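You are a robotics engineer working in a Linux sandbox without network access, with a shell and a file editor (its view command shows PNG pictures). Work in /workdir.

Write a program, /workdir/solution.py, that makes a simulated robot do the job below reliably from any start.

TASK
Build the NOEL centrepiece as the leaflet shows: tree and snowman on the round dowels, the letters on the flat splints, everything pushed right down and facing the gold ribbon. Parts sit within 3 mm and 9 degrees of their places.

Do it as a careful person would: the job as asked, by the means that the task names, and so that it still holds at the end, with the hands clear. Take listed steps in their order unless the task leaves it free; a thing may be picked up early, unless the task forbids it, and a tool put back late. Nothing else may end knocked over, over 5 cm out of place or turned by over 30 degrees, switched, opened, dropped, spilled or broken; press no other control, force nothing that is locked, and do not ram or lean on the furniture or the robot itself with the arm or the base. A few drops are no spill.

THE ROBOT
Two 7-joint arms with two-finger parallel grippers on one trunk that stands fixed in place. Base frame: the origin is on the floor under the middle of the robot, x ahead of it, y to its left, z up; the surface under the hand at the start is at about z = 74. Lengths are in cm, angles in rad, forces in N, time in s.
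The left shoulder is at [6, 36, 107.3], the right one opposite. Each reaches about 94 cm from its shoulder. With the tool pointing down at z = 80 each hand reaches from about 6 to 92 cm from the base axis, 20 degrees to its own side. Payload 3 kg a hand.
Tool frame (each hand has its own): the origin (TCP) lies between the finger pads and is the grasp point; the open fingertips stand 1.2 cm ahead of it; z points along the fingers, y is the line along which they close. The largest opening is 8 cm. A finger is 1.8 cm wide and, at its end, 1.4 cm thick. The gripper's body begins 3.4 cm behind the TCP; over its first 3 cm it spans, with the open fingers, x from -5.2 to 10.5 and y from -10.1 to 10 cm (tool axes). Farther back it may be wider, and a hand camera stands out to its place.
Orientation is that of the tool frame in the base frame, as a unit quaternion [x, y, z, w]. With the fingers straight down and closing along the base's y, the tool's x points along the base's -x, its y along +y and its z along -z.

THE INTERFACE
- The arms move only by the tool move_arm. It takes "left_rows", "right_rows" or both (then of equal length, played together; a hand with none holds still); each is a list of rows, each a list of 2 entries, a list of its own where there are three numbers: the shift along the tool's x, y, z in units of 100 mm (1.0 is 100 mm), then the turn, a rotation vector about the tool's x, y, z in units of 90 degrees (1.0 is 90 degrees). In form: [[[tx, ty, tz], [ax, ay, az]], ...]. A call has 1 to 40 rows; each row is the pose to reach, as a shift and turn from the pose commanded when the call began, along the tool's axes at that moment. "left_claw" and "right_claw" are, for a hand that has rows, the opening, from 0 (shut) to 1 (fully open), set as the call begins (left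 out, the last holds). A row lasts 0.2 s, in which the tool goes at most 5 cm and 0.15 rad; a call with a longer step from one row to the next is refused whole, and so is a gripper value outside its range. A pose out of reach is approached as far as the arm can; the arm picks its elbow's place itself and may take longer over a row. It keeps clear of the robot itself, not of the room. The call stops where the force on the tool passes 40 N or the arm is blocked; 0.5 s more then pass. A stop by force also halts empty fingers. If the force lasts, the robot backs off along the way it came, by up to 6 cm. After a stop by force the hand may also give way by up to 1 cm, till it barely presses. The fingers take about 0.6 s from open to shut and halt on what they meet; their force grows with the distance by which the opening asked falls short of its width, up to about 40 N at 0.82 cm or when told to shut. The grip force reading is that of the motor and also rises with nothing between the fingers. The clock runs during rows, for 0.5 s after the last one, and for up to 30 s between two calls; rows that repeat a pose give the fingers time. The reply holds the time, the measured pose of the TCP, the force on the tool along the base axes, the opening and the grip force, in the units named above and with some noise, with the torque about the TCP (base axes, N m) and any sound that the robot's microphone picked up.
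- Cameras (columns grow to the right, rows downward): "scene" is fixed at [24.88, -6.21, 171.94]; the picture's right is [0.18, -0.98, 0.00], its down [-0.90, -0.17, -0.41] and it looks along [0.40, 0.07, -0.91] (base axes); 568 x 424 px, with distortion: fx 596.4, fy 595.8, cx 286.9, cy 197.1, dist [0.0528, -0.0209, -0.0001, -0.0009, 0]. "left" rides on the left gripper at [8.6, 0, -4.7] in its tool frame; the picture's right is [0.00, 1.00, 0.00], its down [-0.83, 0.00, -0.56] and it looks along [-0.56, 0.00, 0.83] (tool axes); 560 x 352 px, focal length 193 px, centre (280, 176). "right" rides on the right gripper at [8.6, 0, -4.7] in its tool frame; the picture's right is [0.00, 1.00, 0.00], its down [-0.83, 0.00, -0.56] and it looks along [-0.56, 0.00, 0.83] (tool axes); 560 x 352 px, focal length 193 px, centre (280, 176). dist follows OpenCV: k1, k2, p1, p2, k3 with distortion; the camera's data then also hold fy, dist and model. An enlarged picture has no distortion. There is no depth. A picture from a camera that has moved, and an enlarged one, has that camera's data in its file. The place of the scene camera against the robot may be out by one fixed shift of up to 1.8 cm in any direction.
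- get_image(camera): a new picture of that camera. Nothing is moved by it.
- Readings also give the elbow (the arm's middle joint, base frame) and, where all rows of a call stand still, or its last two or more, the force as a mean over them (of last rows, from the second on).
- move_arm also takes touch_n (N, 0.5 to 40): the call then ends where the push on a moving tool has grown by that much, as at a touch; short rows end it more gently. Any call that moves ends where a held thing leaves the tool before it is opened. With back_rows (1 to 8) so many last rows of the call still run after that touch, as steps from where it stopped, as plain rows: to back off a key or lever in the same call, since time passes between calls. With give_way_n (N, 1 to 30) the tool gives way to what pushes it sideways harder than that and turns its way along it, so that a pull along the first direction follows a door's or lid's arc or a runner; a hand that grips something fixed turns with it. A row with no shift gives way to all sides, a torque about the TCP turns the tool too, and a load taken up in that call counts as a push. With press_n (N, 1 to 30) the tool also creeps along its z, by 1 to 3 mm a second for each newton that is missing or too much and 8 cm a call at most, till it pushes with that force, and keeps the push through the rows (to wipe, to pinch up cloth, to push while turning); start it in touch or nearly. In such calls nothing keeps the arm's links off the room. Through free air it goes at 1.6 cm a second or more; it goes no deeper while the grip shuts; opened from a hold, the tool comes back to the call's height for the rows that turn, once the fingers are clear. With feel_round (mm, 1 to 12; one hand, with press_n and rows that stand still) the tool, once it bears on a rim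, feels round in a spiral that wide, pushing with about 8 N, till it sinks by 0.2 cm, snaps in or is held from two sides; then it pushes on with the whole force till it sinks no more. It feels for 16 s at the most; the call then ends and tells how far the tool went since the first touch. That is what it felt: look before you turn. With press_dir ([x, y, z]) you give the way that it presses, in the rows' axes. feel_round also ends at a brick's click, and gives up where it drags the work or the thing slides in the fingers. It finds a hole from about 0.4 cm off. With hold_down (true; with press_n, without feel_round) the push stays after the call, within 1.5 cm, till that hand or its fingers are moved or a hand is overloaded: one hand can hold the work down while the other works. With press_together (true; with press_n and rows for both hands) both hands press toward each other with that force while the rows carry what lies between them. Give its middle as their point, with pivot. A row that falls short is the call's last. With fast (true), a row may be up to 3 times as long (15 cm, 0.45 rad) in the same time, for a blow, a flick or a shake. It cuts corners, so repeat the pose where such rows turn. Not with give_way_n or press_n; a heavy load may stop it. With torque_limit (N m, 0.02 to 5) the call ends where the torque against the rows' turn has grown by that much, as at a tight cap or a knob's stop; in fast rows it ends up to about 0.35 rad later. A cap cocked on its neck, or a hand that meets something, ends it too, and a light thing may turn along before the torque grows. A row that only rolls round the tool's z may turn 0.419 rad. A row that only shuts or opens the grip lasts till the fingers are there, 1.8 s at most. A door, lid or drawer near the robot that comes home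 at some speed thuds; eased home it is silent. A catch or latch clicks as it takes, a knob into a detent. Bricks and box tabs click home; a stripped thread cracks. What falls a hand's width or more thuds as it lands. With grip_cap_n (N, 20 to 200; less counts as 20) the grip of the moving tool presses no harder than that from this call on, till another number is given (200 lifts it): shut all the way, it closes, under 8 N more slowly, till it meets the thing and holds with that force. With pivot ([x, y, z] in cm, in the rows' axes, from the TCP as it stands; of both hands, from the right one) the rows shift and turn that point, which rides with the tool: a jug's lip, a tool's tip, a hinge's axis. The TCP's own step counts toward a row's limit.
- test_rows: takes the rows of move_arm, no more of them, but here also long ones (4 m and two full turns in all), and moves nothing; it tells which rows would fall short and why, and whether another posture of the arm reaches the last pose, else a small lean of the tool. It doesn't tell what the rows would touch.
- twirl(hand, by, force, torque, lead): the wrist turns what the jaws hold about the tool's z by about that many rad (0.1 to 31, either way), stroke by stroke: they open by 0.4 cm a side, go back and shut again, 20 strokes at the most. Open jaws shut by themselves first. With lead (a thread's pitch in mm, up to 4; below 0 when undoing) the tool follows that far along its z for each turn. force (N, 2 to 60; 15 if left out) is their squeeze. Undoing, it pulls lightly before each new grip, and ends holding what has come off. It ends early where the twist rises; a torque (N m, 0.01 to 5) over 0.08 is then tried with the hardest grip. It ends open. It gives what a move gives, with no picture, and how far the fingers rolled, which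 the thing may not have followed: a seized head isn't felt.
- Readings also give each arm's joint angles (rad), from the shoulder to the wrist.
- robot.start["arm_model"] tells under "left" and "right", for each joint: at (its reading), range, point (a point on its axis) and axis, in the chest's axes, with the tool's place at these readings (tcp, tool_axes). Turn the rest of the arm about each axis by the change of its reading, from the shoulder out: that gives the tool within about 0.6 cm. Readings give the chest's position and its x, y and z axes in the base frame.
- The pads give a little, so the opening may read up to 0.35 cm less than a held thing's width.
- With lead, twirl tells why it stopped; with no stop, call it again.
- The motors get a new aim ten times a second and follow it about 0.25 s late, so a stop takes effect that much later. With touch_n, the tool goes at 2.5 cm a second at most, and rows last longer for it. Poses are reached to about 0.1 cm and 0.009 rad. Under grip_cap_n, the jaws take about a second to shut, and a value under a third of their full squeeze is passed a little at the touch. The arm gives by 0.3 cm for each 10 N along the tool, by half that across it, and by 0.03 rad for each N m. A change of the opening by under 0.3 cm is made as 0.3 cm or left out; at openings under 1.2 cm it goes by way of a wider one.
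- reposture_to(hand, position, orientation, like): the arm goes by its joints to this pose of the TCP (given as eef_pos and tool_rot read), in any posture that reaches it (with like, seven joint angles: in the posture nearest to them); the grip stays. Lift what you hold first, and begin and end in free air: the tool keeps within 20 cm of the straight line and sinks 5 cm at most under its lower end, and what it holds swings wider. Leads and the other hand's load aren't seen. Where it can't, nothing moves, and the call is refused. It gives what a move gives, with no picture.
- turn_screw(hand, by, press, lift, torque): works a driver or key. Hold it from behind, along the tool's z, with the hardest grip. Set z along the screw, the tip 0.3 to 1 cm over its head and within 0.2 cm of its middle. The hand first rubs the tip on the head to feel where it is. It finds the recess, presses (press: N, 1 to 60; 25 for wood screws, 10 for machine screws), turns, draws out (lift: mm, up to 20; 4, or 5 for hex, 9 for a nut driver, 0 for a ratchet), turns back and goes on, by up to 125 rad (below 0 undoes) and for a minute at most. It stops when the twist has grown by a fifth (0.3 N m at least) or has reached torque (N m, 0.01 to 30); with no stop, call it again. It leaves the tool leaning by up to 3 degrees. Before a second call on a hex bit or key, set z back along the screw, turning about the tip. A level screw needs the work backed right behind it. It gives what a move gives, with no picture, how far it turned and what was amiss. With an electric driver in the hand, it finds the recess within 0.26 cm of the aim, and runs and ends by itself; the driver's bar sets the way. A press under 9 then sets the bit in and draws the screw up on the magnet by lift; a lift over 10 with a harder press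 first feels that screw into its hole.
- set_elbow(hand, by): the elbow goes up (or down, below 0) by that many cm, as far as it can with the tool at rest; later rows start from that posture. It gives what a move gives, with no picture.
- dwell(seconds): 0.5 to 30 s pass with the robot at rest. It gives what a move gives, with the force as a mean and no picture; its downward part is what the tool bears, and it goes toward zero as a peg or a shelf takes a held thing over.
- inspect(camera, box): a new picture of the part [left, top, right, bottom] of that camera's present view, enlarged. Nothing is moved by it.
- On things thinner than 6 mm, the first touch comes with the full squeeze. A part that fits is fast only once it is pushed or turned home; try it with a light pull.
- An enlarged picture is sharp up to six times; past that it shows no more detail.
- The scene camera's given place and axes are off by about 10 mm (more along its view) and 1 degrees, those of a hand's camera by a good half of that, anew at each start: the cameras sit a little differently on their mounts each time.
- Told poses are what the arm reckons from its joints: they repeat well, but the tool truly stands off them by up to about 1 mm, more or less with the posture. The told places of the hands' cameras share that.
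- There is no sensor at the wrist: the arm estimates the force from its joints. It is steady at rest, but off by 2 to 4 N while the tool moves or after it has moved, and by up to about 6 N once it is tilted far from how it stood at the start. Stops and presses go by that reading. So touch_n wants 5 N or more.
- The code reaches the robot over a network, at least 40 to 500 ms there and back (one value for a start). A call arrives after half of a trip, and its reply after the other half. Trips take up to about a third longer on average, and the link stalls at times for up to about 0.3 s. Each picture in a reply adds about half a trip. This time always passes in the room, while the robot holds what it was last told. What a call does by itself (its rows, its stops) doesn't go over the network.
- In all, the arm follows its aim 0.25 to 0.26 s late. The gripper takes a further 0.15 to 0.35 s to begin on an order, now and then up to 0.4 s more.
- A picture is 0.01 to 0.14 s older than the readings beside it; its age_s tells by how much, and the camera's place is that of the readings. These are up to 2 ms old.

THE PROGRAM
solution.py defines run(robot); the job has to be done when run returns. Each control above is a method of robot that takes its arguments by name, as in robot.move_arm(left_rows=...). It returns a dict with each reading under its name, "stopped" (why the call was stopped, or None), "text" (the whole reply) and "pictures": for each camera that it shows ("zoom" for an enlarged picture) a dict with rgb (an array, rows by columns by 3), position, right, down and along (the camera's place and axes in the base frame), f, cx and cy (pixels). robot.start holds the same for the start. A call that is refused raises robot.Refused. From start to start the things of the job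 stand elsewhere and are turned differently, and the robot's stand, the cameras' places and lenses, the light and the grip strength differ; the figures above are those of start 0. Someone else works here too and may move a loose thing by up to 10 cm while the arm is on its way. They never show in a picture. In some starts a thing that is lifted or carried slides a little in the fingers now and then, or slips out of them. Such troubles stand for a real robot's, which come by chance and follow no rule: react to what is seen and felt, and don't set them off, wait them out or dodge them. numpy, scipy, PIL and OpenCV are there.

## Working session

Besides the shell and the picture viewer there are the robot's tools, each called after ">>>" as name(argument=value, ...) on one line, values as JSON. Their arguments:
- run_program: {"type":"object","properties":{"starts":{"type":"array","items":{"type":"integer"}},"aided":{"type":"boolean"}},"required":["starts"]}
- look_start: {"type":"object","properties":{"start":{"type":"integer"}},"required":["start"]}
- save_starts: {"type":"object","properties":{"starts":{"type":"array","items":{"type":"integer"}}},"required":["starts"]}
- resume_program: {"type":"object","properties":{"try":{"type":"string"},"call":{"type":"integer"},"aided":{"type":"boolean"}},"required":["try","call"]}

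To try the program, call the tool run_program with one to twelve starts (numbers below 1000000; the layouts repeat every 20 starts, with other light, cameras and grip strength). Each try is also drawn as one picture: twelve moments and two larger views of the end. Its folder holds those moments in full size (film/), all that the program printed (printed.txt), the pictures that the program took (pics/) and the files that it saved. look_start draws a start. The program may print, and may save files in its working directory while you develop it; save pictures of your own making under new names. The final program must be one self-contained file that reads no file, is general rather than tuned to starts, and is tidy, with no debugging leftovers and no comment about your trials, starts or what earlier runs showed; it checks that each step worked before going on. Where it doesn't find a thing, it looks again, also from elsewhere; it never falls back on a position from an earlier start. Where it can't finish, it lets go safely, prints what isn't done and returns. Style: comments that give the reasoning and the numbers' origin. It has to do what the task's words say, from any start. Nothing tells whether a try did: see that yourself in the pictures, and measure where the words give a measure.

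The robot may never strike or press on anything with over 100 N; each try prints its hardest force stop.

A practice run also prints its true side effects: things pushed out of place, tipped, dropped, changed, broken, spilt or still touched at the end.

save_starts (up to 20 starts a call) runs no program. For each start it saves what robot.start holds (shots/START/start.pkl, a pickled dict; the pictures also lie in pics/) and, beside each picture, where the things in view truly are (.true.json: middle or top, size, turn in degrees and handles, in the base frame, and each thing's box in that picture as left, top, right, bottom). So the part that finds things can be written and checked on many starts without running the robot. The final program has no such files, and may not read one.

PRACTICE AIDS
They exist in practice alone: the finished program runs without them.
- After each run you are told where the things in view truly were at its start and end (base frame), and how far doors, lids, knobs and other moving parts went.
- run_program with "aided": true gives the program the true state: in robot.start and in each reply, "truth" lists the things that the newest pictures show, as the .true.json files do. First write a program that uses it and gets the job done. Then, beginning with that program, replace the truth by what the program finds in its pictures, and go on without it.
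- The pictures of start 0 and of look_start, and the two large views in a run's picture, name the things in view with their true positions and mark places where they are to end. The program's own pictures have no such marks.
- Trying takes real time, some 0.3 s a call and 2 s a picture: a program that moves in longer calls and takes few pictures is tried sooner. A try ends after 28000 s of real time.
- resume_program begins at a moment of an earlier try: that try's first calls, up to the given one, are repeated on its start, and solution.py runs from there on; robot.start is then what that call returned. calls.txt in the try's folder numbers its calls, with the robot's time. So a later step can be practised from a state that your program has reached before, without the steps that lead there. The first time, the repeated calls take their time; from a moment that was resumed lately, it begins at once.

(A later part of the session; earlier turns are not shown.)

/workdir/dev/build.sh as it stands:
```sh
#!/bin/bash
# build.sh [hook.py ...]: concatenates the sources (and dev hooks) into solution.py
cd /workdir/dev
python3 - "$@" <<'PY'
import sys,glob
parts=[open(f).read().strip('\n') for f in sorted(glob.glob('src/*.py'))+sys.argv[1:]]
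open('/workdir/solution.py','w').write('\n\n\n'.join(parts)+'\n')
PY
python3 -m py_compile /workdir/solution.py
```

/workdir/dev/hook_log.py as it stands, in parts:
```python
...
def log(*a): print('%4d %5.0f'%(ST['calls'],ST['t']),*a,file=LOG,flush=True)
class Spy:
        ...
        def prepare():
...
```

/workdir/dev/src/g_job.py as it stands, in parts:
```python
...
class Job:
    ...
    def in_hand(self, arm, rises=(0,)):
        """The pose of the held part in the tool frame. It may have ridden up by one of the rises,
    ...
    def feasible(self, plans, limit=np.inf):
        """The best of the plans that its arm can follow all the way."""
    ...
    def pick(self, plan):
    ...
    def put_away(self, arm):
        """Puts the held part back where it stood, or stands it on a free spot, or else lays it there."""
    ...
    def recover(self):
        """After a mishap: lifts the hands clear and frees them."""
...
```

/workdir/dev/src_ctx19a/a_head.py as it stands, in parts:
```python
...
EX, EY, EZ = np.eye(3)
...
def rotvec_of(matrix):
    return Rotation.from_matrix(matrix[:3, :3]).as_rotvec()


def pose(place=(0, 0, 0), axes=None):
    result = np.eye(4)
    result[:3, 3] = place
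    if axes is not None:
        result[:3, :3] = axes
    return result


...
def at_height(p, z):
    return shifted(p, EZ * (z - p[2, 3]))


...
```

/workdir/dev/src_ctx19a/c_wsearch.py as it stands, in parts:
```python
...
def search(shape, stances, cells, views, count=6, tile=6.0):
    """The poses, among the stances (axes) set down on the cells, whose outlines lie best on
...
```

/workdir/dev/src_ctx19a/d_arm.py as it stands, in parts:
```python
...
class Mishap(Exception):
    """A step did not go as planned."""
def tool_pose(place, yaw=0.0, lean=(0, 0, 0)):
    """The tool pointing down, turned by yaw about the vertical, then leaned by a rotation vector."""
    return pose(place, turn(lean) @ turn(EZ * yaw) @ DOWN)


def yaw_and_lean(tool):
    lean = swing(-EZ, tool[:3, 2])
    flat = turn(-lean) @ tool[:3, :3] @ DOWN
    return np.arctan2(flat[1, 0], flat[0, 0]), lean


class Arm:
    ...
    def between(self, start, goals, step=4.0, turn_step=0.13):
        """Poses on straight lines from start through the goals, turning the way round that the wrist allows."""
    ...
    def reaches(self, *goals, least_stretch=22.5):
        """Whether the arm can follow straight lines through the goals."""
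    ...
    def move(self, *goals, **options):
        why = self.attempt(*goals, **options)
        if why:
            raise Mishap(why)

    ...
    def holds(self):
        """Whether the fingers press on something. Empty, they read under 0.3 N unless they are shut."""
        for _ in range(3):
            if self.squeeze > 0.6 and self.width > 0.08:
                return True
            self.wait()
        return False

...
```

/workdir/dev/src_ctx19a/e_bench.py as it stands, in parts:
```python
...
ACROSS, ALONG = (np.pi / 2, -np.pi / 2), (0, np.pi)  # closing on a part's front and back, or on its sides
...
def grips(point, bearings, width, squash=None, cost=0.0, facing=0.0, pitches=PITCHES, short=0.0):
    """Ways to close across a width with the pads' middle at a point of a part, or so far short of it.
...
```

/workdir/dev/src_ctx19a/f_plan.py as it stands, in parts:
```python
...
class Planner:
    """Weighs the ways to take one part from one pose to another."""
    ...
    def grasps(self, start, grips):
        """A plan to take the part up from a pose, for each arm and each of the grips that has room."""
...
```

```bash
cd /workdir/dev; cat > hook_carry.py <<'E'
# ---- dev hook: carries letters to and fro in several grips
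START=int(os.getcwd().split('start')[-1])
CONDS=[('base',5.6,0.15,4.0),('slow',5.6,0.15,1.6),('light',5.6,0.07,4.0),('deep',4.9,0.2,4.0)]
def work(self):
    self.prepare(); b=self.bench; letters=[b.parts[k] for k in (14,16,17)]; n=START
    arm=self.arms[1]
    while ST['calls']<820 and letters:
        n+=1; part=letters[n%len(letters)]; name,z,sq,speed=CONDS[(n+n//12)%4]
        b.things=[t for t in b.things if t.pose is not None]
        if part.pose is None: letters.remove(part); continue
        us={'the N':(0,3.6),'the O':(0,-0.8,0.8),'the E':(0,-1.35,1.35)}[part.name]
        G=[g for u in us for g in grips((0,-u,z),ACROSS,2.0,sq,0.2*abs(u),pitches=np.radians((0,12,-12)))]
        plan=self.feasible([p for p in Planner(b,[arm],part).grasps(part.pose,G) if p.cost<3.5])
        if not plan: letters.remove(part); log('NOPLAN',part.name); continue
        k=-1
        try:
            self.pick(plan)
            here=arm.aim; yaw=yaw_and_lean(here)[0]
            for ya,yb in ((0,1.57),(1.57,0),(1.57,2.8)):
                A=tool_pose(b.frame[:3,3]+(-1,-17,17),ya); B=tool_pose(b.frame[:3,3]+(-2,9,17),yb,EX*0.3)
                if arm.reaches(at_height(here,A[2,3]),A,B,A): break
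            else: raise Mishap('reach')
            arm.move(at_height(here,A[2,3]))
            for k in range(12 if name!='deep' else 6):
                goal=(A,B)[k%2]; poses=arm.between(arm.aim,[goal],speed,0.13*speed/4)
                arm.move(*poses,step=speed+0.1)
                if not arm.holds(): raise Mishap('gone')
                if k%2:
                    h=self.in_hand(arm); rel=((h@plan.grip.tool)@pose(EZ*.3))[:3,3]-EZ*.3
                    log('CARRY',name,part.name[-1],k,'w',arm.width,'N',arm.squeeze,rel,'turn %.1f'%np.degrees(rotvec_of(h@plan.grip.tool))[1])
            self.put_away(arm); log('RESULT',name,part.name[-1],'kept',k+1)
        except Mishap as e:
            lost=part.pose is None and (not arm.load or not arm.holds())
            log('RESULT',name,part.name[-1],'DROP' if lost else 'other',k+1,str(e)[:40]); self.recover()
Job.work=work
E
./build.sh hook_log.py hook_carry.py
```

```text
(no output)
```

>>> run_program(starts=[145,147,148,151,155,156,158,159])

```text
start 145: the program ran to its end; ended at 1582 s after 872 calls; force stops 0; side effects: none; picture: runs/067_start145/film.png
truly, at the start (base frame, cm): round bamboo dowel middle [54.1, 28.9, 80.4], turned -90.0 degrees; round bamboo dowel middle [54.1, 25.0, 80.4], turned -90.0 degrees; largest green tree tier middle [45.8, 19.0, 75.9], turned -90.0 degrees; large green tree tier middle [55.8, 39.1, 75.6], turned -83.0 degrees; small green tree tier middle [36.5, 38.5, 75.8], turned -12.0 degrees; smallest green tree tier middle [37.5, 20.4, 75.9], turned 84.0 degrees; gold tree star middle [54.2, 17.0, 77.1], turned -90.0 degrees; snowman body middle [54.0, -11.1, 77.1], turned 20.0 degrees; snowman head middle [53.9, -35.3, 76.6], turned 39.0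 degrees; black snowman hat middle [45.7, -35.3, 75.9], turned -113.0 degrees; red letter n middle [44.8, -29.3, 78.0], turned -90.0 degrees; red letter o middle [36.3, -20.3, 78.0], turned -90.0 degrees; red letter e middle [39.8, -35.9, 78.0], turned -83.0 degrees; red letter l middle [42.8, -21.4, 78.0], turned -121.0 degrees; centrepiece leaflet middle [71.4, 4.7, 87.3], turned -92.0 degrees; white foam plinth middle [40.8, 0.0, 76.3], turned -90.0 degrees
truly, at the end (base frame, cm): round bamboo dowel middle [54.1, 28.9, 80.4], turned -90.0 degrees; round bamboo dowel middle [54.1, 25.0, 80.4], turned -90.0 degrees; largest green tree tier middle [45.8, 19.0, 75.9], turned -90.0 degrees; large green tree tier middle [55.8, 39.1, 75.6], turned -83.0 degrees; small green tree tier middle [36.5, 38.5, 75.8], turned -12.0 degrees; smallest green tree tier middle [37.5, 20.4, 75.9], turned 84.0 degrees; gold tree star middle [54.2, 17.0, 77.1], turned -90.0 degrees; snowman body middle [54.0, -11.1, 77.1], turned 20.0 degrees; snowman head middle [53.9, -35.3, 76.6], turned 39.0 degrees; black snowman hat middle [45.7, -35.3, 75.9], turned -113.0 degrees; red letter n middle [38.5, 0.0, 80.8], turned -121.0 degrees; red letter o middle [36.4, -20.3, 78.0], turned -90.0 degrees; red letter e middle [39.7, -35.6, 78.0], turned -83.0 degrees; red letter l middle [42.8, -21.4, 78.0], turned -121.0 degrees; white foam plinth middle [40.8, 0.0, 76.3], turned -90.0 degrees; centrepiece work board middle [43.8, 0.0, 75.6], turned -90.0 degrees

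start 147: the program ran to its end; ended at 451 s after 315 calls; force stops 0; side effects: none; picture: runs/067_start147/film.png
truly, at the start (base frame, cm): round bamboo dowel middle [54.1, 23.9, 80.4], turned -90.0 degrees; round bamboo dowel middle [54.1, 20.0, 80.4], turned -90.0 degrees; largest green tree tier middle [45.8, 14.0, 75.9], turned -90.0 degrees; large green tree tier middle [41.7, 25.4, 75.9], turned 173.0 degrees; small green tree tier middle [32.7, 34.2, 75.5], turned -129.0 degrees; smallest green tree tier middle [37.6, 16.3, 75.9], turned 170.0 degrees; gold tree star middle [54.2, 12.0, 77.1], turned -90.0 degrees; snowman body middle [66.1, -31.5, 76.2], turned -68.0 degrees; snowman head middle [53.7, -29.5, 76.6], turned -90.0 degrees; black snowman hat middle [35.1, -33.6, 75.9], turned -22.0 degrees; red letter n middle [47.4, -38.6, 78.0], turned 26.0 degrees; red letter o middle [36.3, -25.3, 78.0], turned -90.0 degrees; red letter e middle [38.4, -40.9, 78.0], turned 159.0 degrees; red letter l middle [46.0, -26.7, 78.0], turned 88.0 degrees; centrepiece leaflet middle [71.7, 0.0, 87.3], turned -86.0 degrees; white foam plinth middle [40.8, -5.0, 76.3], turned -90.0 degrees
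truly, at the end (base frame, cm): round bamboo dowel middle [54.1, 23.9, 80.4], turned -90.0 degrees; round bamboo dowel middle [54.1, 20.0, 80.4], turned -90.0 degrees; largest green tree tier middle [45.8, 14.0, 75.9], turned -90.0 degrees; large green tree tier middle [41.7, 25.4, 75.9], turned 173.0 degrees; small green tree tier middle [32.7, 34.2, 75.5], turned -129.0 degrees; smallest green tree tier middle [37.6, 16.3, 75.9], turned 170.0 degrees; gold tree star middle [54.2, 12.0, 77.1], turned -90.0 degrees; snowman body middle [66.1, -31.5, 76.2], turned -68.0 degrees; snowman head middle [53.7, -29.5, 76.6], turned -90.0 degrees; black snowman hat middle [35.1, -33.6, 75.9], turned -22.0 degrees; red letter n middle [47.6, -38.8, 78.0], turned 29.0 degrees; red letter o middle [43.2, -25.7, 76.8], turned -104.0 degrees; red letter e middle [38.4, -40.9, 78.0], turned 159.0 degrees; red letter l middle [49.5, -26.9, 77.3], turned 91.0 degrees; white foam plinth middle [40.8, -5.0, 76.3], turned -90.0 degrees; centrepiece work board middle [43.8, -5.0, 75.6], turned -90.0 degrees

start 148: the program ran to its end; ended at 700 s after 435 calls; force stops 0; side effects: none; picture: runs/067_start148/film.png
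truly, at the start (base frame, cm): round bamboo dowel middle [64.1, 33.9, 80.4], turned -90.0 degrees; round bamboo dowel middle [64.1, 30.0, 80.4], turned -90.0 degrees; largest green tree tier middle [55.8, 24.0, 75.9], turned -90.0 degrees; large green tree tier middle [37.6, 37.6, 75.6], turned -125.0 degrees; small green tree tier middle [50.5, 37.4, 75.9], turned -5.0 degrees; smallest green tree tier middle [48.7, 28.5, 75.9], turned -139.0 degrees; gold tree star middle [63.8, 0.1, 77.1], turned -12.0 degrees; snowman body middle [62.9, -11.2, 77.1], turned -11.0 degrees; snowman head middle [68.8, -24.8, 76.6], turned 114.0 degrees; black snowman hat middle [47.2, -30.6, 75.9], turned 18.0 degrees; red letter n middle [61.0, -30.3, 78.0], turned 162.0 degrees; red letter o middle [46.3, -15.4, 78.0], turned -90.0 degrees; red letter e middle [53.4, -28.4, 78.0], turned 179.0 degrees; red letter l middle [54.6, -13.5, 78.0], turned 141.0 degrees; centrepiece leaflet middle [84.4, 5.3, 87.3], turned -95.0 degrees; white foam plinth middle [50.8, 5.0, 76.3], turned -90.0 degrees
truly, at the end (base frame, cm): round bamboo dowel middle [64.1, 33.9, 80.4], turned -90.0 degrees; round bamboo dowel middle [64.1, 30.0, 80.4], turned -90.0 degrees; largest green tree tier middle [55.8, 24.0, 75.9], turned -90.0 degrees; large green tree tier middle [37.6, 37.6, 75.6], turned -125.0 degrees; small green tree tier middle [50.5, 37.4, 75.9], turned -5.0 degrees; smallest green tree tier middle [48.7, 28.5, 75.9], turned -139.0 degrees; gold tree star middle [63.8, 0.1, 77.1], turned -12.0 degrees; snowman body middle [62.9, -11.2, 77.1], turned -11.0 degrees; snowman head middle [68.8, -24.8, 76.6], turned 114.0 degrees; black snowman hat middle [47.2, -30.6, 75.9],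 turned 18.0 degrees; red letter n middle [37.1, 12.7, 76.7], turned -111.0 degrees; red letter o middle [46.3, -15.3, 78.0], turned -89.0 degrees; red letter e middle [36.7, 17.5, 75.5], turned -116.0 degrees; red letter l middle [54.6, -13.5, 78.0], turned 141.0 degrees; white foam plinth middle [50.8, 5.0, 76.3], turned -90.0 degrees; centrepiece work board middle [53.8, 5.0, 75.6], turned -90.0 degrees

start 151: the program ran to its end; ended at 1313 s after 825 calls; force stops 0; side effects: none; picture: runs/067_start151/film.png
truly, at the start (base frame, cm): round bamboo dowel middle [59.1, 28.9, 80.4], turned -90.0 degrees; round bamboo dowel middle [59.3, 25.1, 80.4], turned -90.0 degrees; flat bamboo splint middle [39.3, 31.8, 76.5], turned -90.0 degrees; flat bamboo splint middle [39.3, 26.6, 76.5], turned -90.0 degrees; flat bamboo splint middle [39.3, 24.0, 76.5], turned -90.0 degrees; largest green tree tier middle [50.8, 19.0, 75.9], turned -90.0 degrees; large green tree tier middle [34.9, 16.2, 75.9], turned 63.0 degrees; small green tree tier middle [62.8, 33.5, 75.9], turned -44.0 degrees; smallest green tree tier middle [47.0, 24.6, 75.9], turned 89.0 degrees; gold tree star middle [59.2, 17.0, 77.1], turned -90.0 degrees; snowman body middle [57.9, -12.0, 77.1], turned 65.0 degrees; snowman head middle [59.4, -25.1, 76.6], turned -146.0 degrees; black snowman hat middle [60.7, -31.1, 75.9], turned -90.0 degrees; red letter n middle [49.8, -29.4, 78.0], turned -90.0 degrees; red letter o middle [45.2, -21.0, 78.0], turned -26.0 degrees; red letter e middle [45.7, -29.1, 78.0], turned -98.0 degrees
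truly, at the end (base frame, cm): round bamboo dowel middle [59.1, 28.9, 80.4], turned -90.0 degrees; round bamboo dowel middle [59.3, 25.1, 80.4], turned -90.0 degrees; flat bamboo splint middle [39.3, 26.6, 76.5], turned -90.0 degrees; flat bamboo splint middle [39.3, 24.0, 76.5], turned -90.0 degrees; largest green tree tier middle [50.8, 19.0, 75.9], turned -90.0 degrees; large green tree tier middle [34.9, 16.2, 75.9], turned 63.0 degrees; small green tree tier middle [62.8, 33.5, 75.9], turned -44.0 degrees; smallest green tree tier middle [47.0, 24.6, 75.9], turned 89.0 degrees; gold tree star middle [59.2, 17.0, 77.1], turned -90.0 degrees; snowman body middle [57.9, -12.0, 77.1], turned 65.0 degrees; snowman head middle [59.4, -25.1, 76.6], turned -146.0 degrees; black snowman hat middle [60.7, -31.1, 75.9], turned -90.0 degrees; red letter n middle [50.0, -29.2, 78.0], turned -90.0 degrees; red letter o middle [45.2, -21.1, 78.0], turned -27.0 degrees; red letter e middle [41.8, -29.1, 78.0], turned -91.0 degrees; red letter l middle [52.6, -21.7, 78.0], turned 15.0 degrees

start 155: the program ran to its end; ended at 493 s after 302 calls; force stops 0; side effects: none; picture: runs/067_start155/film.png
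truly, at the start (base frame, cm): round bamboo dowel middle [59.1, 23.9, 80.4], turned -90.0 degrees; round bamboo dowel middle [59.3, 20.1, 80.4], turned -90.0 degrees; largest green tree tier middle [53.2, 18.2, 75.9], turned -155.0 degrees; large green tree tier middle [36.2, 32.6, 75.9], turned -103.0 degrees; small green tree tier middle [58.2, 31.9, 75.9], turned 52.0 degrees; smallest green tree tier middle [42.8, 18.8, 75.9], turned -93.0 degrees; gold tree star middle [59.2, 12.0, 77.1], turned -90.0 degrees; snowman body middle [57.1, -20.9, 77.1], turned 24.0 degrees; snowman head middle [51.7, -41.3, 76.6], turned 33.0 degrees; black snowman hat middle [64.6, -36.2, 75.7], turned 57.0 degrees; red letter n middle [49.8, -34.3, 78.0], turned -90.0 degrees; red letter o middle [44.0, -29.3, 78.0], turned -67.0 degrees; red letter e middle [40.7, -39.1, 78.0], turned -94.0 degrees; red letter l middle [49.8, -25.2, 78.0], turned -90.0 degrees; centrepiece leaflet middle [78.5, -1.6, 87.3], turned -97.0 degrees; white foam plinth middle [45.8, -5.0, 76.3], turned -90.0 degrees
truly, at the end (base frame, cm): round bamboo dowel middle [59.1, 23.9, 80.4], turned -90.0 degrees; round bamboo dowel middle [59.3, 20.1, 80.4], turned -90.0 degrees; flat bamboo splint middle [39.3, 24.2, 76.5], turned -90.0 degrees; flat bamboo splint middle [39.3, 21.6, 76.5], turned -90.0 degrees; flat bamboo splint middle [39.3, 19.0, 76.5], turned -90.0 degrees; largest green tree tier middle [53.2, 18.2, 75.9], turned -155.0 degrees; large green tree tier middle [36.2, 32.6, 75.9], turned -103.0 degrees; small green tree tier middle [58.2, 31.9, 75.9], turned 52.0 degrees; smallest green tree tier middle [42.8, 18.8, 75.9], turned -93.0 degrees; gold tree star middle [59.2,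 12.0, 77.1], turned -90.0 degrees; snowman body middle [57.1, -20.9, 77.1], turned 24.0 degrees; snowman head middle [51.7, -41.3, 76.6], turned 33.0 degrees; black snowman hat middle [64.6, -36.2, 75.7], turned 57.0 degrees; red letter n middle [53.0, -33.1, 75.9], turned -98.0 degrees; red letter o middle [44.9, -20.5, 78.0], turned -174.0 degrees; red letter e middle [44.1, 4.1, 80.8], turned -91.0 degrees

start 156: the program ran to its end; ended at 1430 s after 853 calls; force stops 0; side effects: none; picture: runs/067_start156/film.png
truly, at the start (base frame, cm): round bamboo dowel middle [64.1, 23.9, 80.4], turned -90.0 degrees; round bamboo dowel middle [64.1, 20.0, 80.4], turned -90.0 degrees; flat bamboo splint middle [44.3, 26.8, 76.5], turned -90.0 degrees; flat bamboo splint middle [44.3, 24.2, 76.5], turned -90.0 degrees; flat bamboo splint middle [44.3, 21.6, 76.5], turned -90.0 degrees; flat bamboo splint middle [44.3, 19.0, 76.5], turned -90.0 degrees; largest green tree tier middle [53.6, 17.9, 75.9], turned -1.0 degrees; large green tree tier middle [51.4, 28.0, 75.9], turned -6.0 degrees; small green tree tier middle [59.5, 32.2, 75.9], turned 141.0 degrees; smallest green tree tier middle [47.8, 13.8, 75.9], turned -90.0 degrees; gold tree star middle [64.2, 12.0, 77.1], turned -90.0 degrees; snowman body middle [61.7, -15.3, 77.1], turned 67.0 degrees; snowman head middle [61.7, -38.4, 76.6], turned 112.0 degrees; black snowman hat middle [50.4, -39.8, 75.9], turned -27.0 degrees; red letter n middle [55.2, -35.2, 78.0], turned 95.0 degrees; red letter o middle [46.3, -25.4, 78.0], turned -90.0 degrees
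truly, at the end (base frame, cm): round bamboo dowel middle [64.1, 23.9, 80.4], turned -90.0 degrees; round bamboo dowel middle [64.1, 20.0, 80.4], turned -90.0 degrees; largest green tree tier middle [53.6, 17.9, 75.9], turned -1.0 degrees; large green tree tier middle [51.4, 28.0, 75.9], turned -6.0 degrees; small green tree tier middle [59.5, 32.2, 75.9], turned 141.0 degrees; smallest green tree tier middle [47.8, 13.8, 75.9], turned -90.0 degrees; gold tree star middle [64.2, 12.0, 77.1], turned -90.0 degrees; snowman body middle [61.7, -15.3, 77.1], turned 67.0 degrees; snowman head middle [61.7, -38.4, 76.6], turned 112.0 degrees; black snowman hat middle [50.4, -39.8, 75.9], turned -27.0 degrees; red letter n middle [49.8, -6.4, 80.8], turned 37.0 degrees; red letter o middle [36.2, 3.7, 75.3], turned 83.0 degrees; red letter e middle [43.9, -37.0, 78.0], turned 22.0 degrees; red letter l middle [51.0, -23.1, 78.0], turned 36.0 degrees; white foam plinth middle [50.8, -5.0, 76.3], turned -90.0 degrees; centrepiece work board middle [53.8, -5.0, 75.6], turned -90.0 degrees

start 158: the program ran to its end; ended at 1286 s after 854 calls; force stops 0; side effects: none; picture: runs/067_start158/film.png
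truly, at the start (base frame, cm): round bamboo dowel middle [59.1, 23.9, 80.4], turned -90.0 degrees; round bamboo dowel middle [59.1, 20.0, 80.4], turned -90.0 degrees; flat bamboo splint middle [39.3, 19.0, 76.5], turned -90.0 degrees; largest green tree tier middle [50.8, 14.0, 75.9], turned -90.0 degrees; large green tree tier middle [45.3, 23.1, 75.9], turned 180.0 degrees; small green tree tier middle [33.2, 30.7, 75.7], turned -88.0 degrees; smallest green tree tier middle [42.8, 13.8, 75.9], turned -90.0 degrees; gold tree star middle [59.2, 12.0, 77.1], turned -90.0 degrees; snowman body middle [57.6, -18.1, 77.1], turned -165.0 degrees; snowman head middle [61.8, -30.7, 76.6], turned -173.0 degrees; black snowman hat middle [62.1, -36.9, 75.9], turned 167.0 degrees; red letter n middle [51.4, -34.4, 78.0], turned 173.0 degrees; red letter o middle [44.5, -27.9, 78.0], turned -12.0 degrees; red letter e middle [44.3, -41.2, 78.0], turned -127.0 degrees; red letter l middle [53.0, -25.1, 78.0], turned -143.0 degrees; white foam plinth middle [45.8, -5.0, 76.3], turned -90.0 degrees
truly, at the end (base frame, cm): round bamboo dowel middle [59.1, 23.9, 80.4], turned -90.0 degrees; round bamboo dowel middle [59.1, 20.0, 80.4], turned -90.0 degrees; largest green tree tier middle [50.8, 14.0, 75.9], turned -90.0 degrees; large green tree tier middle [45.3, 23.1, 75.9], turned 180.0 degrees; small green tree tier middle [33.2, 30.7, 75.7], turned -88.0 degrees; smallest green tree tier middle [42.8, 13.8, 75.9], turned -90.0 degrees; gold tree star middle [59.2, 12.0, 77.1], turned -90.0 degrees; snowman body middle [57.6, -18.1, 77.1], turned -165.0 degrees; snowman head middle [61.8, -30.7, 76.6], turned -173.0 degrees; black snowman hat middle [62.1, -36.9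, 75.9], turned 167.0 degrees; red letter n middle [49.7, -32.0, 75.9], turned 170.0 degrees; red letter o middle [44.7, -27.8, 78.0], turned -12.0 degrees; red letter e middle [42.9, -0.7, 78.7], turned 176.0 degrees; red letter l middle [53.0, -25.1, 78.0], turned -143.0 degrees; white foam plinth middle [45.8, -5.0, 76.3], turned -90.0 degrees; centrepiece work board middle [48.8, -5.0, 75.6], turned -90.0 degrees

start 159: the program ran to its end; ended at 1341 s after 842 calls; force stops 0; side effects: none; picture: runs/067_start159/film.png
truly, at the start (base frame, cm): round bamboo dowel middle [54.1, 28.9, 80.4], turned -90.0 degrees; round bamboo dowel middle [54.3, 25.1, 80.4], turned -90.0 degrees; flat bamboo splint middle [34.3, 31.8, 76.5], turned -90.0 degrees; flat bamboo splint middle [34.3, 29.2, 76.5], turned -90.0 degrees; flat bamboo splint middle [34.3, 26.6, 76.5], turned -90.0 degrees; flat bamboo splint middle [34.3, 24.0, 76.5], turned -90.0 degrees; largest green tree tier middle [45.8, 19.0, 75.9], turned -90.0 degrees; large green tree tier middle [39.4, 34.0, 75.9], turned 70.0 degrees; small green tree tier middle [27.8, 28.3, 75.6], turned 137.0 degrees; smallest green tree tier middle [37.7, 21.4, 75.9], turned -124.0 degrees; gold tree star middle [54.2, 17.0, 77.1], turned -90.0 degrees; snowman body middle [52.2, -11.5, 77.1], turned 28.0 degrees; snowman head middle [59.0, -34.8, 76.6], turned 33.0 degrees; black snowman hat middle [31.6, -30.2, 75.9], turned 177.0 degrees; red letter n middle [41.2, -31.1, 78.0], turned -134.0 degrees; red letter o middle [36.1, -23.3, 78.0], turned 174.0 degrees
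truly, at the end (base frame, cm): round bamboo dowel middle [54.1, 28.9, 80.4], turned -90.0 degrees; round bamboo dowel middle [54.3, 25.1, 80.4], turned -90.0 degrees; flat bamboo splint middle [34.3, 31.8, 76.5], turned -90.0 degrees; flat bamboo splint middle [34.3, 29.2, 76.5], turned -90.0 degrees; flat bamboo splint middle [34.3, 26.6, 76.5], turned -90.0 degrees; flat bamboo splint middle [34.3, 24.0, 76.5], turned -90.0 degrees; largest green tree tier middle [45.8, 19.0, 75.9], turned -90.0 degrees; large green tree tier middle [39.4, 34.0, 75.9], turned 70.0 degrees; small green tree tier middle [27.8, 28.3, 75.6], turned 137.0 degrees; smallest green tree tier middle [37.7, 21.4, 75.9], turned -124.0 degrees; gold tree star middle [54.2, 17.0, 77.1], turned -90.0 degrees; snowman body middle [52.2, -11.5, 77.1], turned 28.0 degrees; snowman head middle [59.0, -34.8, 76.6], turned 33.0 degrees; black snowman hat middle [31.6, -30.2, 75.9], turned 177.0 degrees; red letter n middle [41.5, -31.3, 78.0], turned -134.0 degrees; red letter o middle [36.3, -23.2, 78.0], turned 173.0 degrees
```

```bash
cd /workdir; dev/build.sh hook_log.py; python3 - <<'E'
import glob,re,collections
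T=collections.defaultdict(lambda:[0,0,0,0])
for f in sorted(glob.glob('runs/067_*/log.txt')):
    out=[];zs=[];Ns=[]
    for l in open(f):
        m=re.search(r'CARRY \S+ \S \d+ w (\S+) N (\S+) \[(.*?)\]',l)
        if m: zs.append(float(m[3].split()[2])); Ns.append(float(m[2]))
        m=re.search(r'RESULT (\S+) (\S) (\S+) (\d+)',l)
        if m:
            out.append(f"{m[1]} {m[2]} {m[3]} {m[4]} z{'/'.join('%.1f'%z for z in (zs[:1]+zs[-1:]))} N{Ns[0] if Ns else ''}")
            t=T[m[1]]; t[0]+=1; t[1]+=int(m[4]); t[2]+=m[3]=='DROP'; t[3]+=any(b-a>0.35 for a,b in zip([0.1]+zs,zs)); zs=[];Ns=[]
    print(f[14:17],' | '.join(out))
print(dict(T))
E
```

```text
145 light E kept 12 z0.1/0.9 N3.3 | deep N DROP 6 z0.3/0.5 N2.5 | base O kept 12 z0.1/1.1 N6.2 | slow E kept 12 z0.6/0.6 N1.7 | deep E kept 6 z0.3/0.6 N1.0 | base O DROP 0 z N | slow E kept 12 z0.6/1.2 N1.2 | deep E kept 6 z0.3/0.7 N1.5 | slow E kept 12 z0.6/1.1 N0.7 | light E kept 12 z0.1/0.3 N3.8 | deep E kept 6 z0.4/0.8 N1.3 | base E kept 12 z0.5/1.2 N2.0 | slow E kept 12 z0.6/1.0 N1.5 | light E kept 12 z0.3/1.4 N1.7
147 base O DROP 1 z N | slow E kept 12 z0.1/0.1 N4.7 | light N other 0 z N | base N DROP 12 z0.0/0.0 N6.0 | slow E DROP 1 z N
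148 slow E kept 12 z0.4/1.1 N3.0 | light N kept 12 z0.0/0.0 N3.6 | deep O kept 6 z0.2/0.7 N2.3 | base E DROP 10 z0.2/1.0 N3.4 | slow N DROP 12 z0.1/0.2 N6.5 | light O DROP 0 z N
151 base E kept 12 z0.3/0.9 N1.3 | slow N kept 12 z0.1/0.1 N4.6 | light O kept 12 z0.1/0.1 N3.8 | deep E kept 6 z0.5/0.8 N2.0 | slow N kept 12 z0.0/0.0 N5.1 | light O kept 12 z0.0/0.0 N3.2 | deep E kept 6 z0.3/0.8 N1.7 | base N kept 12 z0.1/0.1 N4.1 | slow O DROP 1 z N | light E kept 12 z0.2/0.3 N2.5 | deep N kept 6 z0.5/0.6 N1.3 | slow N kept 12 z0.1/0.1 N6.2
155 slow N DROP 1 z N | light O kept 12 z0.1/0.4 N3.7 | deep E DROP 3 z0.5/0.5 N1.7 | slow O DROP 7 z0.0/0.0 N5.7
156 light O kept 12 z0.4/0.7 N4.4 | deep E kept 6 z0.4/0.9 N1.5 | base N DROP 10 z0.0/0.0 N6.3 | slow O DROP 9 z0.5/1.5 N4.3 | light E kept 12 z0.2/1.3 N3.6 | base E kept 12 z0.3/1.1 N2.3 | light E kept 12 z0.1/1.1 N4.1 | deep E kept 6 z0.4/0.9 N1.3 | base E kept 12 z0.5/1.1 N1.6 | light E kept 12 z0.5/1.3 N2.4 | deep E kept 6 z0.3/1.1 N2.1 | base E kept 12 z0.4/1.2 N2.7 | slow E kept 12 z0.5/1.1 N2.6 | light E kept 12 z0.2/1.1 N1.4
158 base N kept 12 z0.1/0.6 N7.4 | slow O kept 12 z0.3/1.4 N3.6 | light E kept 12 z0.2/0.7 N2.3 | deep N DROP 6 z0.3/0.8 N2.1 | base O kept 12 z0.1/0.1 N6.6 | slow E kept 12 z0.7/1.0 N1.2 | deep O kept 6 z0.2/0.5 N2.6 | base E kept 12 z0.4/1.0 N3.2 | light O kept 12 z0.1/0.1 N5.0 | deep E DROP 4 z0.4/0.4 N1.4 | base O kept 12 z0.1/0.6 N6.7 | light O kept 12 z0.1/0.1 N4.1 | deep O kept 6 z0.3/0.7 N1.1
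159 slow O kept 12 z0.0/0.0 N3.6 | deep N kept 6 z0.3/0.7 N1.4 | base O kept 12 z0.0/0.0 N5.6 | slow N kept 12 z0.1/0.1 N3.8 | light O kept 12 z0.0/0.0 N1.2 | deep N kept 6 z0.4/0.6 N1.2 | base O kept 12 z0.1/0.1 N4.0 | light N kept 12 z0.1/0.1 N2.3 | deep O DROP 0 z N | base N kept 12 z0.1/0.1 N3.8 | light N kept 12 z-0.0/0.0 N2.9 | deep N kept 6 z0.5/0.6 N1.4 | base N kept 12 z0.1/0.1 N4.3 | slow N kept 12 z0.0/0.0 N4.2
{'light': [21, 228, 1, 3], 'deep': [20, 109, 5, 5], 'base': [20, 213, 5, 4], 'slow': [21, 211, 6, 9]}
```

```bash
cd /workdir; for s in 145 147 148 151 155 156 158 159; do grep -B6 "RESULT.* \(DROP\|other\)" runs/067_start$s/log.txt | grep -v "MISHAP\|refit\|^--\|PICK" | cut -c11-110 | awk -v s=$s '{b[NR]=$0} /RESULT/{print s": "b[NR-2]" ||"b[NR-1]" ||"$0}' | cut -c1-300; done; python3 - <<'E'
import glob,re,collections
import numpy as np
D=collections.defaultdict(list)
for f in sorted(glob.glob('/workdir/runs/067_*/log.txt')):
    for l in open(f):
        m=re.search(r'close (\S+) (\S+) (\S+) (\S+)',l)
        if m: D[m[1]].append((m[2][0],m[3],m[4]))
for k in ('1.93',): print(k,D[k])
E
```

```text
145:  CARRY deep N 3 w 1.8 N 2.0 [ 0.1  -0.    0.49] turn -2.0 ||    STOP row 4 (right hand): the held thing left the tool [] [39.61, -10.3, 94.62] [-0.3, -0.8, -1.4 || RESULT deep N DROP 6 gone
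145:     hand w 1.96 N 6.8 rel [0.06 0.   0.05] [ 0.  -0.3 -0. ] [52] sc 1.00 seen 16 n 1 z 80.86 F [ 1.4 ||    STOP row 5 (right hand): the held thing left the tool [] [36.32, -20.11, 83.1] [2.1, -0.3, 0.0] || RESULT base O DROP 0 stopped in row 5 (right hand): the held 
147:     hand w 2.0 N 5.2 rel [0.01 0.01 0.05] [-0.   0.1  0.1] [4] sc 0.99 seen 16 n 1 z 83.76 F [ 0.6 - ||    STOP row 9 (right hand): the held thing left the tool ['heard: thud'] [38.43, -23.34, 94.58] [-1 || RESULT base O DROP 1 stopped in row 9 (right hand): the held 
147:     STOP row 9 (right hand): the held thing left the tool ['heard: thud'] [38.43, -23.34, 94.58] [-1 || RESULT base O DROP 1 stopped in row 9 (right hand): the held  || RESULT slow E kept 12
147:  RESULT base O DROP 1 stopped in row 9 (right hand): the held  || RESULT slow E kept 12 || RESULT light N other 0 something has been moved
147:  PUT AWAY ||    STOP row 14 (right hand): the held thing left the tool [] [45.86, -39.33, 85.15] [-0.6, 1.8, -0. || RESULT base N DROP 12 stopped in row 14 (right hand): the held
147:     STOP row 4 (right hand): the held thing left the tool [] [38.55, -40.91, 94.56] [0.6, 0.1, -0.1] ||    STOP  ['heard: thud'] [38.55, -40.93, 94.55] [-0.4, 0.3, 0.5] || RESULT slow E DROP 1 gone
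148:  CARRY base E 7 w 1.88 N 1.0 [0.35 0.06 1.  ] turn -0.1 ||    STOP row 16 (right hand): the held thing left the tool [] [49.83, -12.1, 94.63] [-0.3, -0.7, 0.6 || RESULT base E DROP 10 gone
148:  CARRY slow N 9 w 1.99 N 5.8 [0.06 0.05 0.17] turn -6.5 ||    STOP row 35 (right hand): the held thing left the tool [] [49.09, 12.74, 94.59] [-1.0, -0.7, 1.8 || RESULT slow N DROP 12 stopped in row 35 (right hand): the held
148:     hand w 2.0 N 4.1 rel [-0.1   0.06  0.08] [0.1 0.5 0.1] [52] sc 0.97 seen 18 n 1 z 83.78 F [-1.6  ||    STOP row 4 (right hand): the held thing left the tool [] [46.21, -15.26, 94.54] [-0.7, -2.0, 0.5 || RESULT light O DROP 0 stopped in row 4 (right hand): the held 
151:     hand w 1.76 N 7.7 rel [-0.06  0.02  0.11] [0.1 0.3 0.2] [91] sc 0.99 seen 16 n 1 z 83.79 F [-1.2 ||    STOP  ['heard: thud'] [45.04, -21.01, 94.54] [-1.2, 0.1, -2.7] || RESULT slow O DROP 1 gone
155:     hand w 1.99 N 5.6 rel [-0.01  0.02  0.02] [0.1 0.1 0.1] [4] sc 1.00 seen 25 n 1 z 83.75 F [ 0.2  ||    STOP row 7 (right hand): the held thing left the tool ['heard: thud'] [48.77, -30.16, 94.6] [1.4 || RESULT slow N DROP 1 stopped in row 7 (right hand): the held 
155:  CARRY deep E 1 w 1.83 N 1.7 [0.15 0.03 0.5 ] turn -0.5 ||    STOP  ['heard: thud'] [44.89, -22.05, 94.61] [2.9, -1.0, 0.4] || RESULT deep E DROP 3 gone
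155:  CARRY slow O 5 w 1.99 N 5.8 [-0.09  0.03  0.  ] turn -0.8 ||    STOP row 36 (right hand): the held thing left the tool ['heard: thud'] [44.94, -21.81, 94.74] [- || RESULT slow O DROP 7 stopped in row 36 (right hand): the held
156:  CARRY base N 7 w 1.98 N 6.4 [0.03 0.04 0.01] turn 0.0 ||    STOP row 9 (right hand): the held thing left the tool ['heard: thud'] [49.32, -6.74, 94.66] [0.5 || RESULT base N DROP 10 stopped in row 9 (right hand): the held 
156:  CARRY slow O 7 w 1.87 N 2.0 [0.38 0.04 1.46] turn 2.7 ||    STOP row 9 (right hand): the held thing left the tool [] [49.28, -2.4, 94.64] [-1.8, -1.5, -1.0] || RESULT slow O DROP 9 stopped in row 9 (right hand): the held 
158:     STOP row 12 (right hand): the held thing left the tool [] [50.32, -21.7, 90.45] [-2.1, 1.7, 1.3] ||    hand w 1.9 N 0.1   n 0 z 82.23 F [-1.8  2.6  0.2] || RESULT deep N DROP 6 it is not in the hand
158:  CARRY deep E 1 w 1.83 N 1.4 [0.08 0.02 0.39] turn -0.7 ||    STOP  ['heard: thud'] [43.78, 4.09, 94.62] [-2.3, 0.2, 1.6] || RESULT deep E DROP 4 gone
159:     STOP row 5 (right hand): the held thing left the tool [] [36.09, -23.18, 82.24] [0.0, 1.5, -0.4] ||    hand w 1.83 N 0.0   n 0 z 83.04 F [ 0.9  3.8 -0.4] || RESULT deep O DROP 0 it is not in the hand
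1.93 [('T', '1.97', '2.5'), ('T', '1.99', '3.6'), ('T', '1.97', '4.2'), ('T', '2.02', '0.1'), ('T', '2.0', '3.2'), ('T', '2.0', '4.6'), ('T', '1.99', '0.1'), ('T', '2.03', '0.1'), ('T', '1.99', '3.1'), ('T', '1.99', '0.0'), ('T', '2.03', '0.1'), ('T', '2.03', '0.0'), ('T', '1.99', '3.2'), ('T', '1.99', '3.3'), ('T', '2.0', '3.1'), ('T', '2.0', '4.0'), ('T', '1.98', '3.6'), ('T', '1.98', '5.4'), ('T', '1.98', '4.1'), ('T', '1.96', '3.2'), ('T', '1.97', '3.9'), ('T', '2.02', '0.1'), ('T', '2.04', '0.1'), ('T', '2.02', '0.0'), ('T', '1.99', '4.1'), ('T', '2.0', '4.3'), ('T', '2.0', '1.1'), ('T', '2.0', '2.0'), ('T', '2.0', '2.7')]
```

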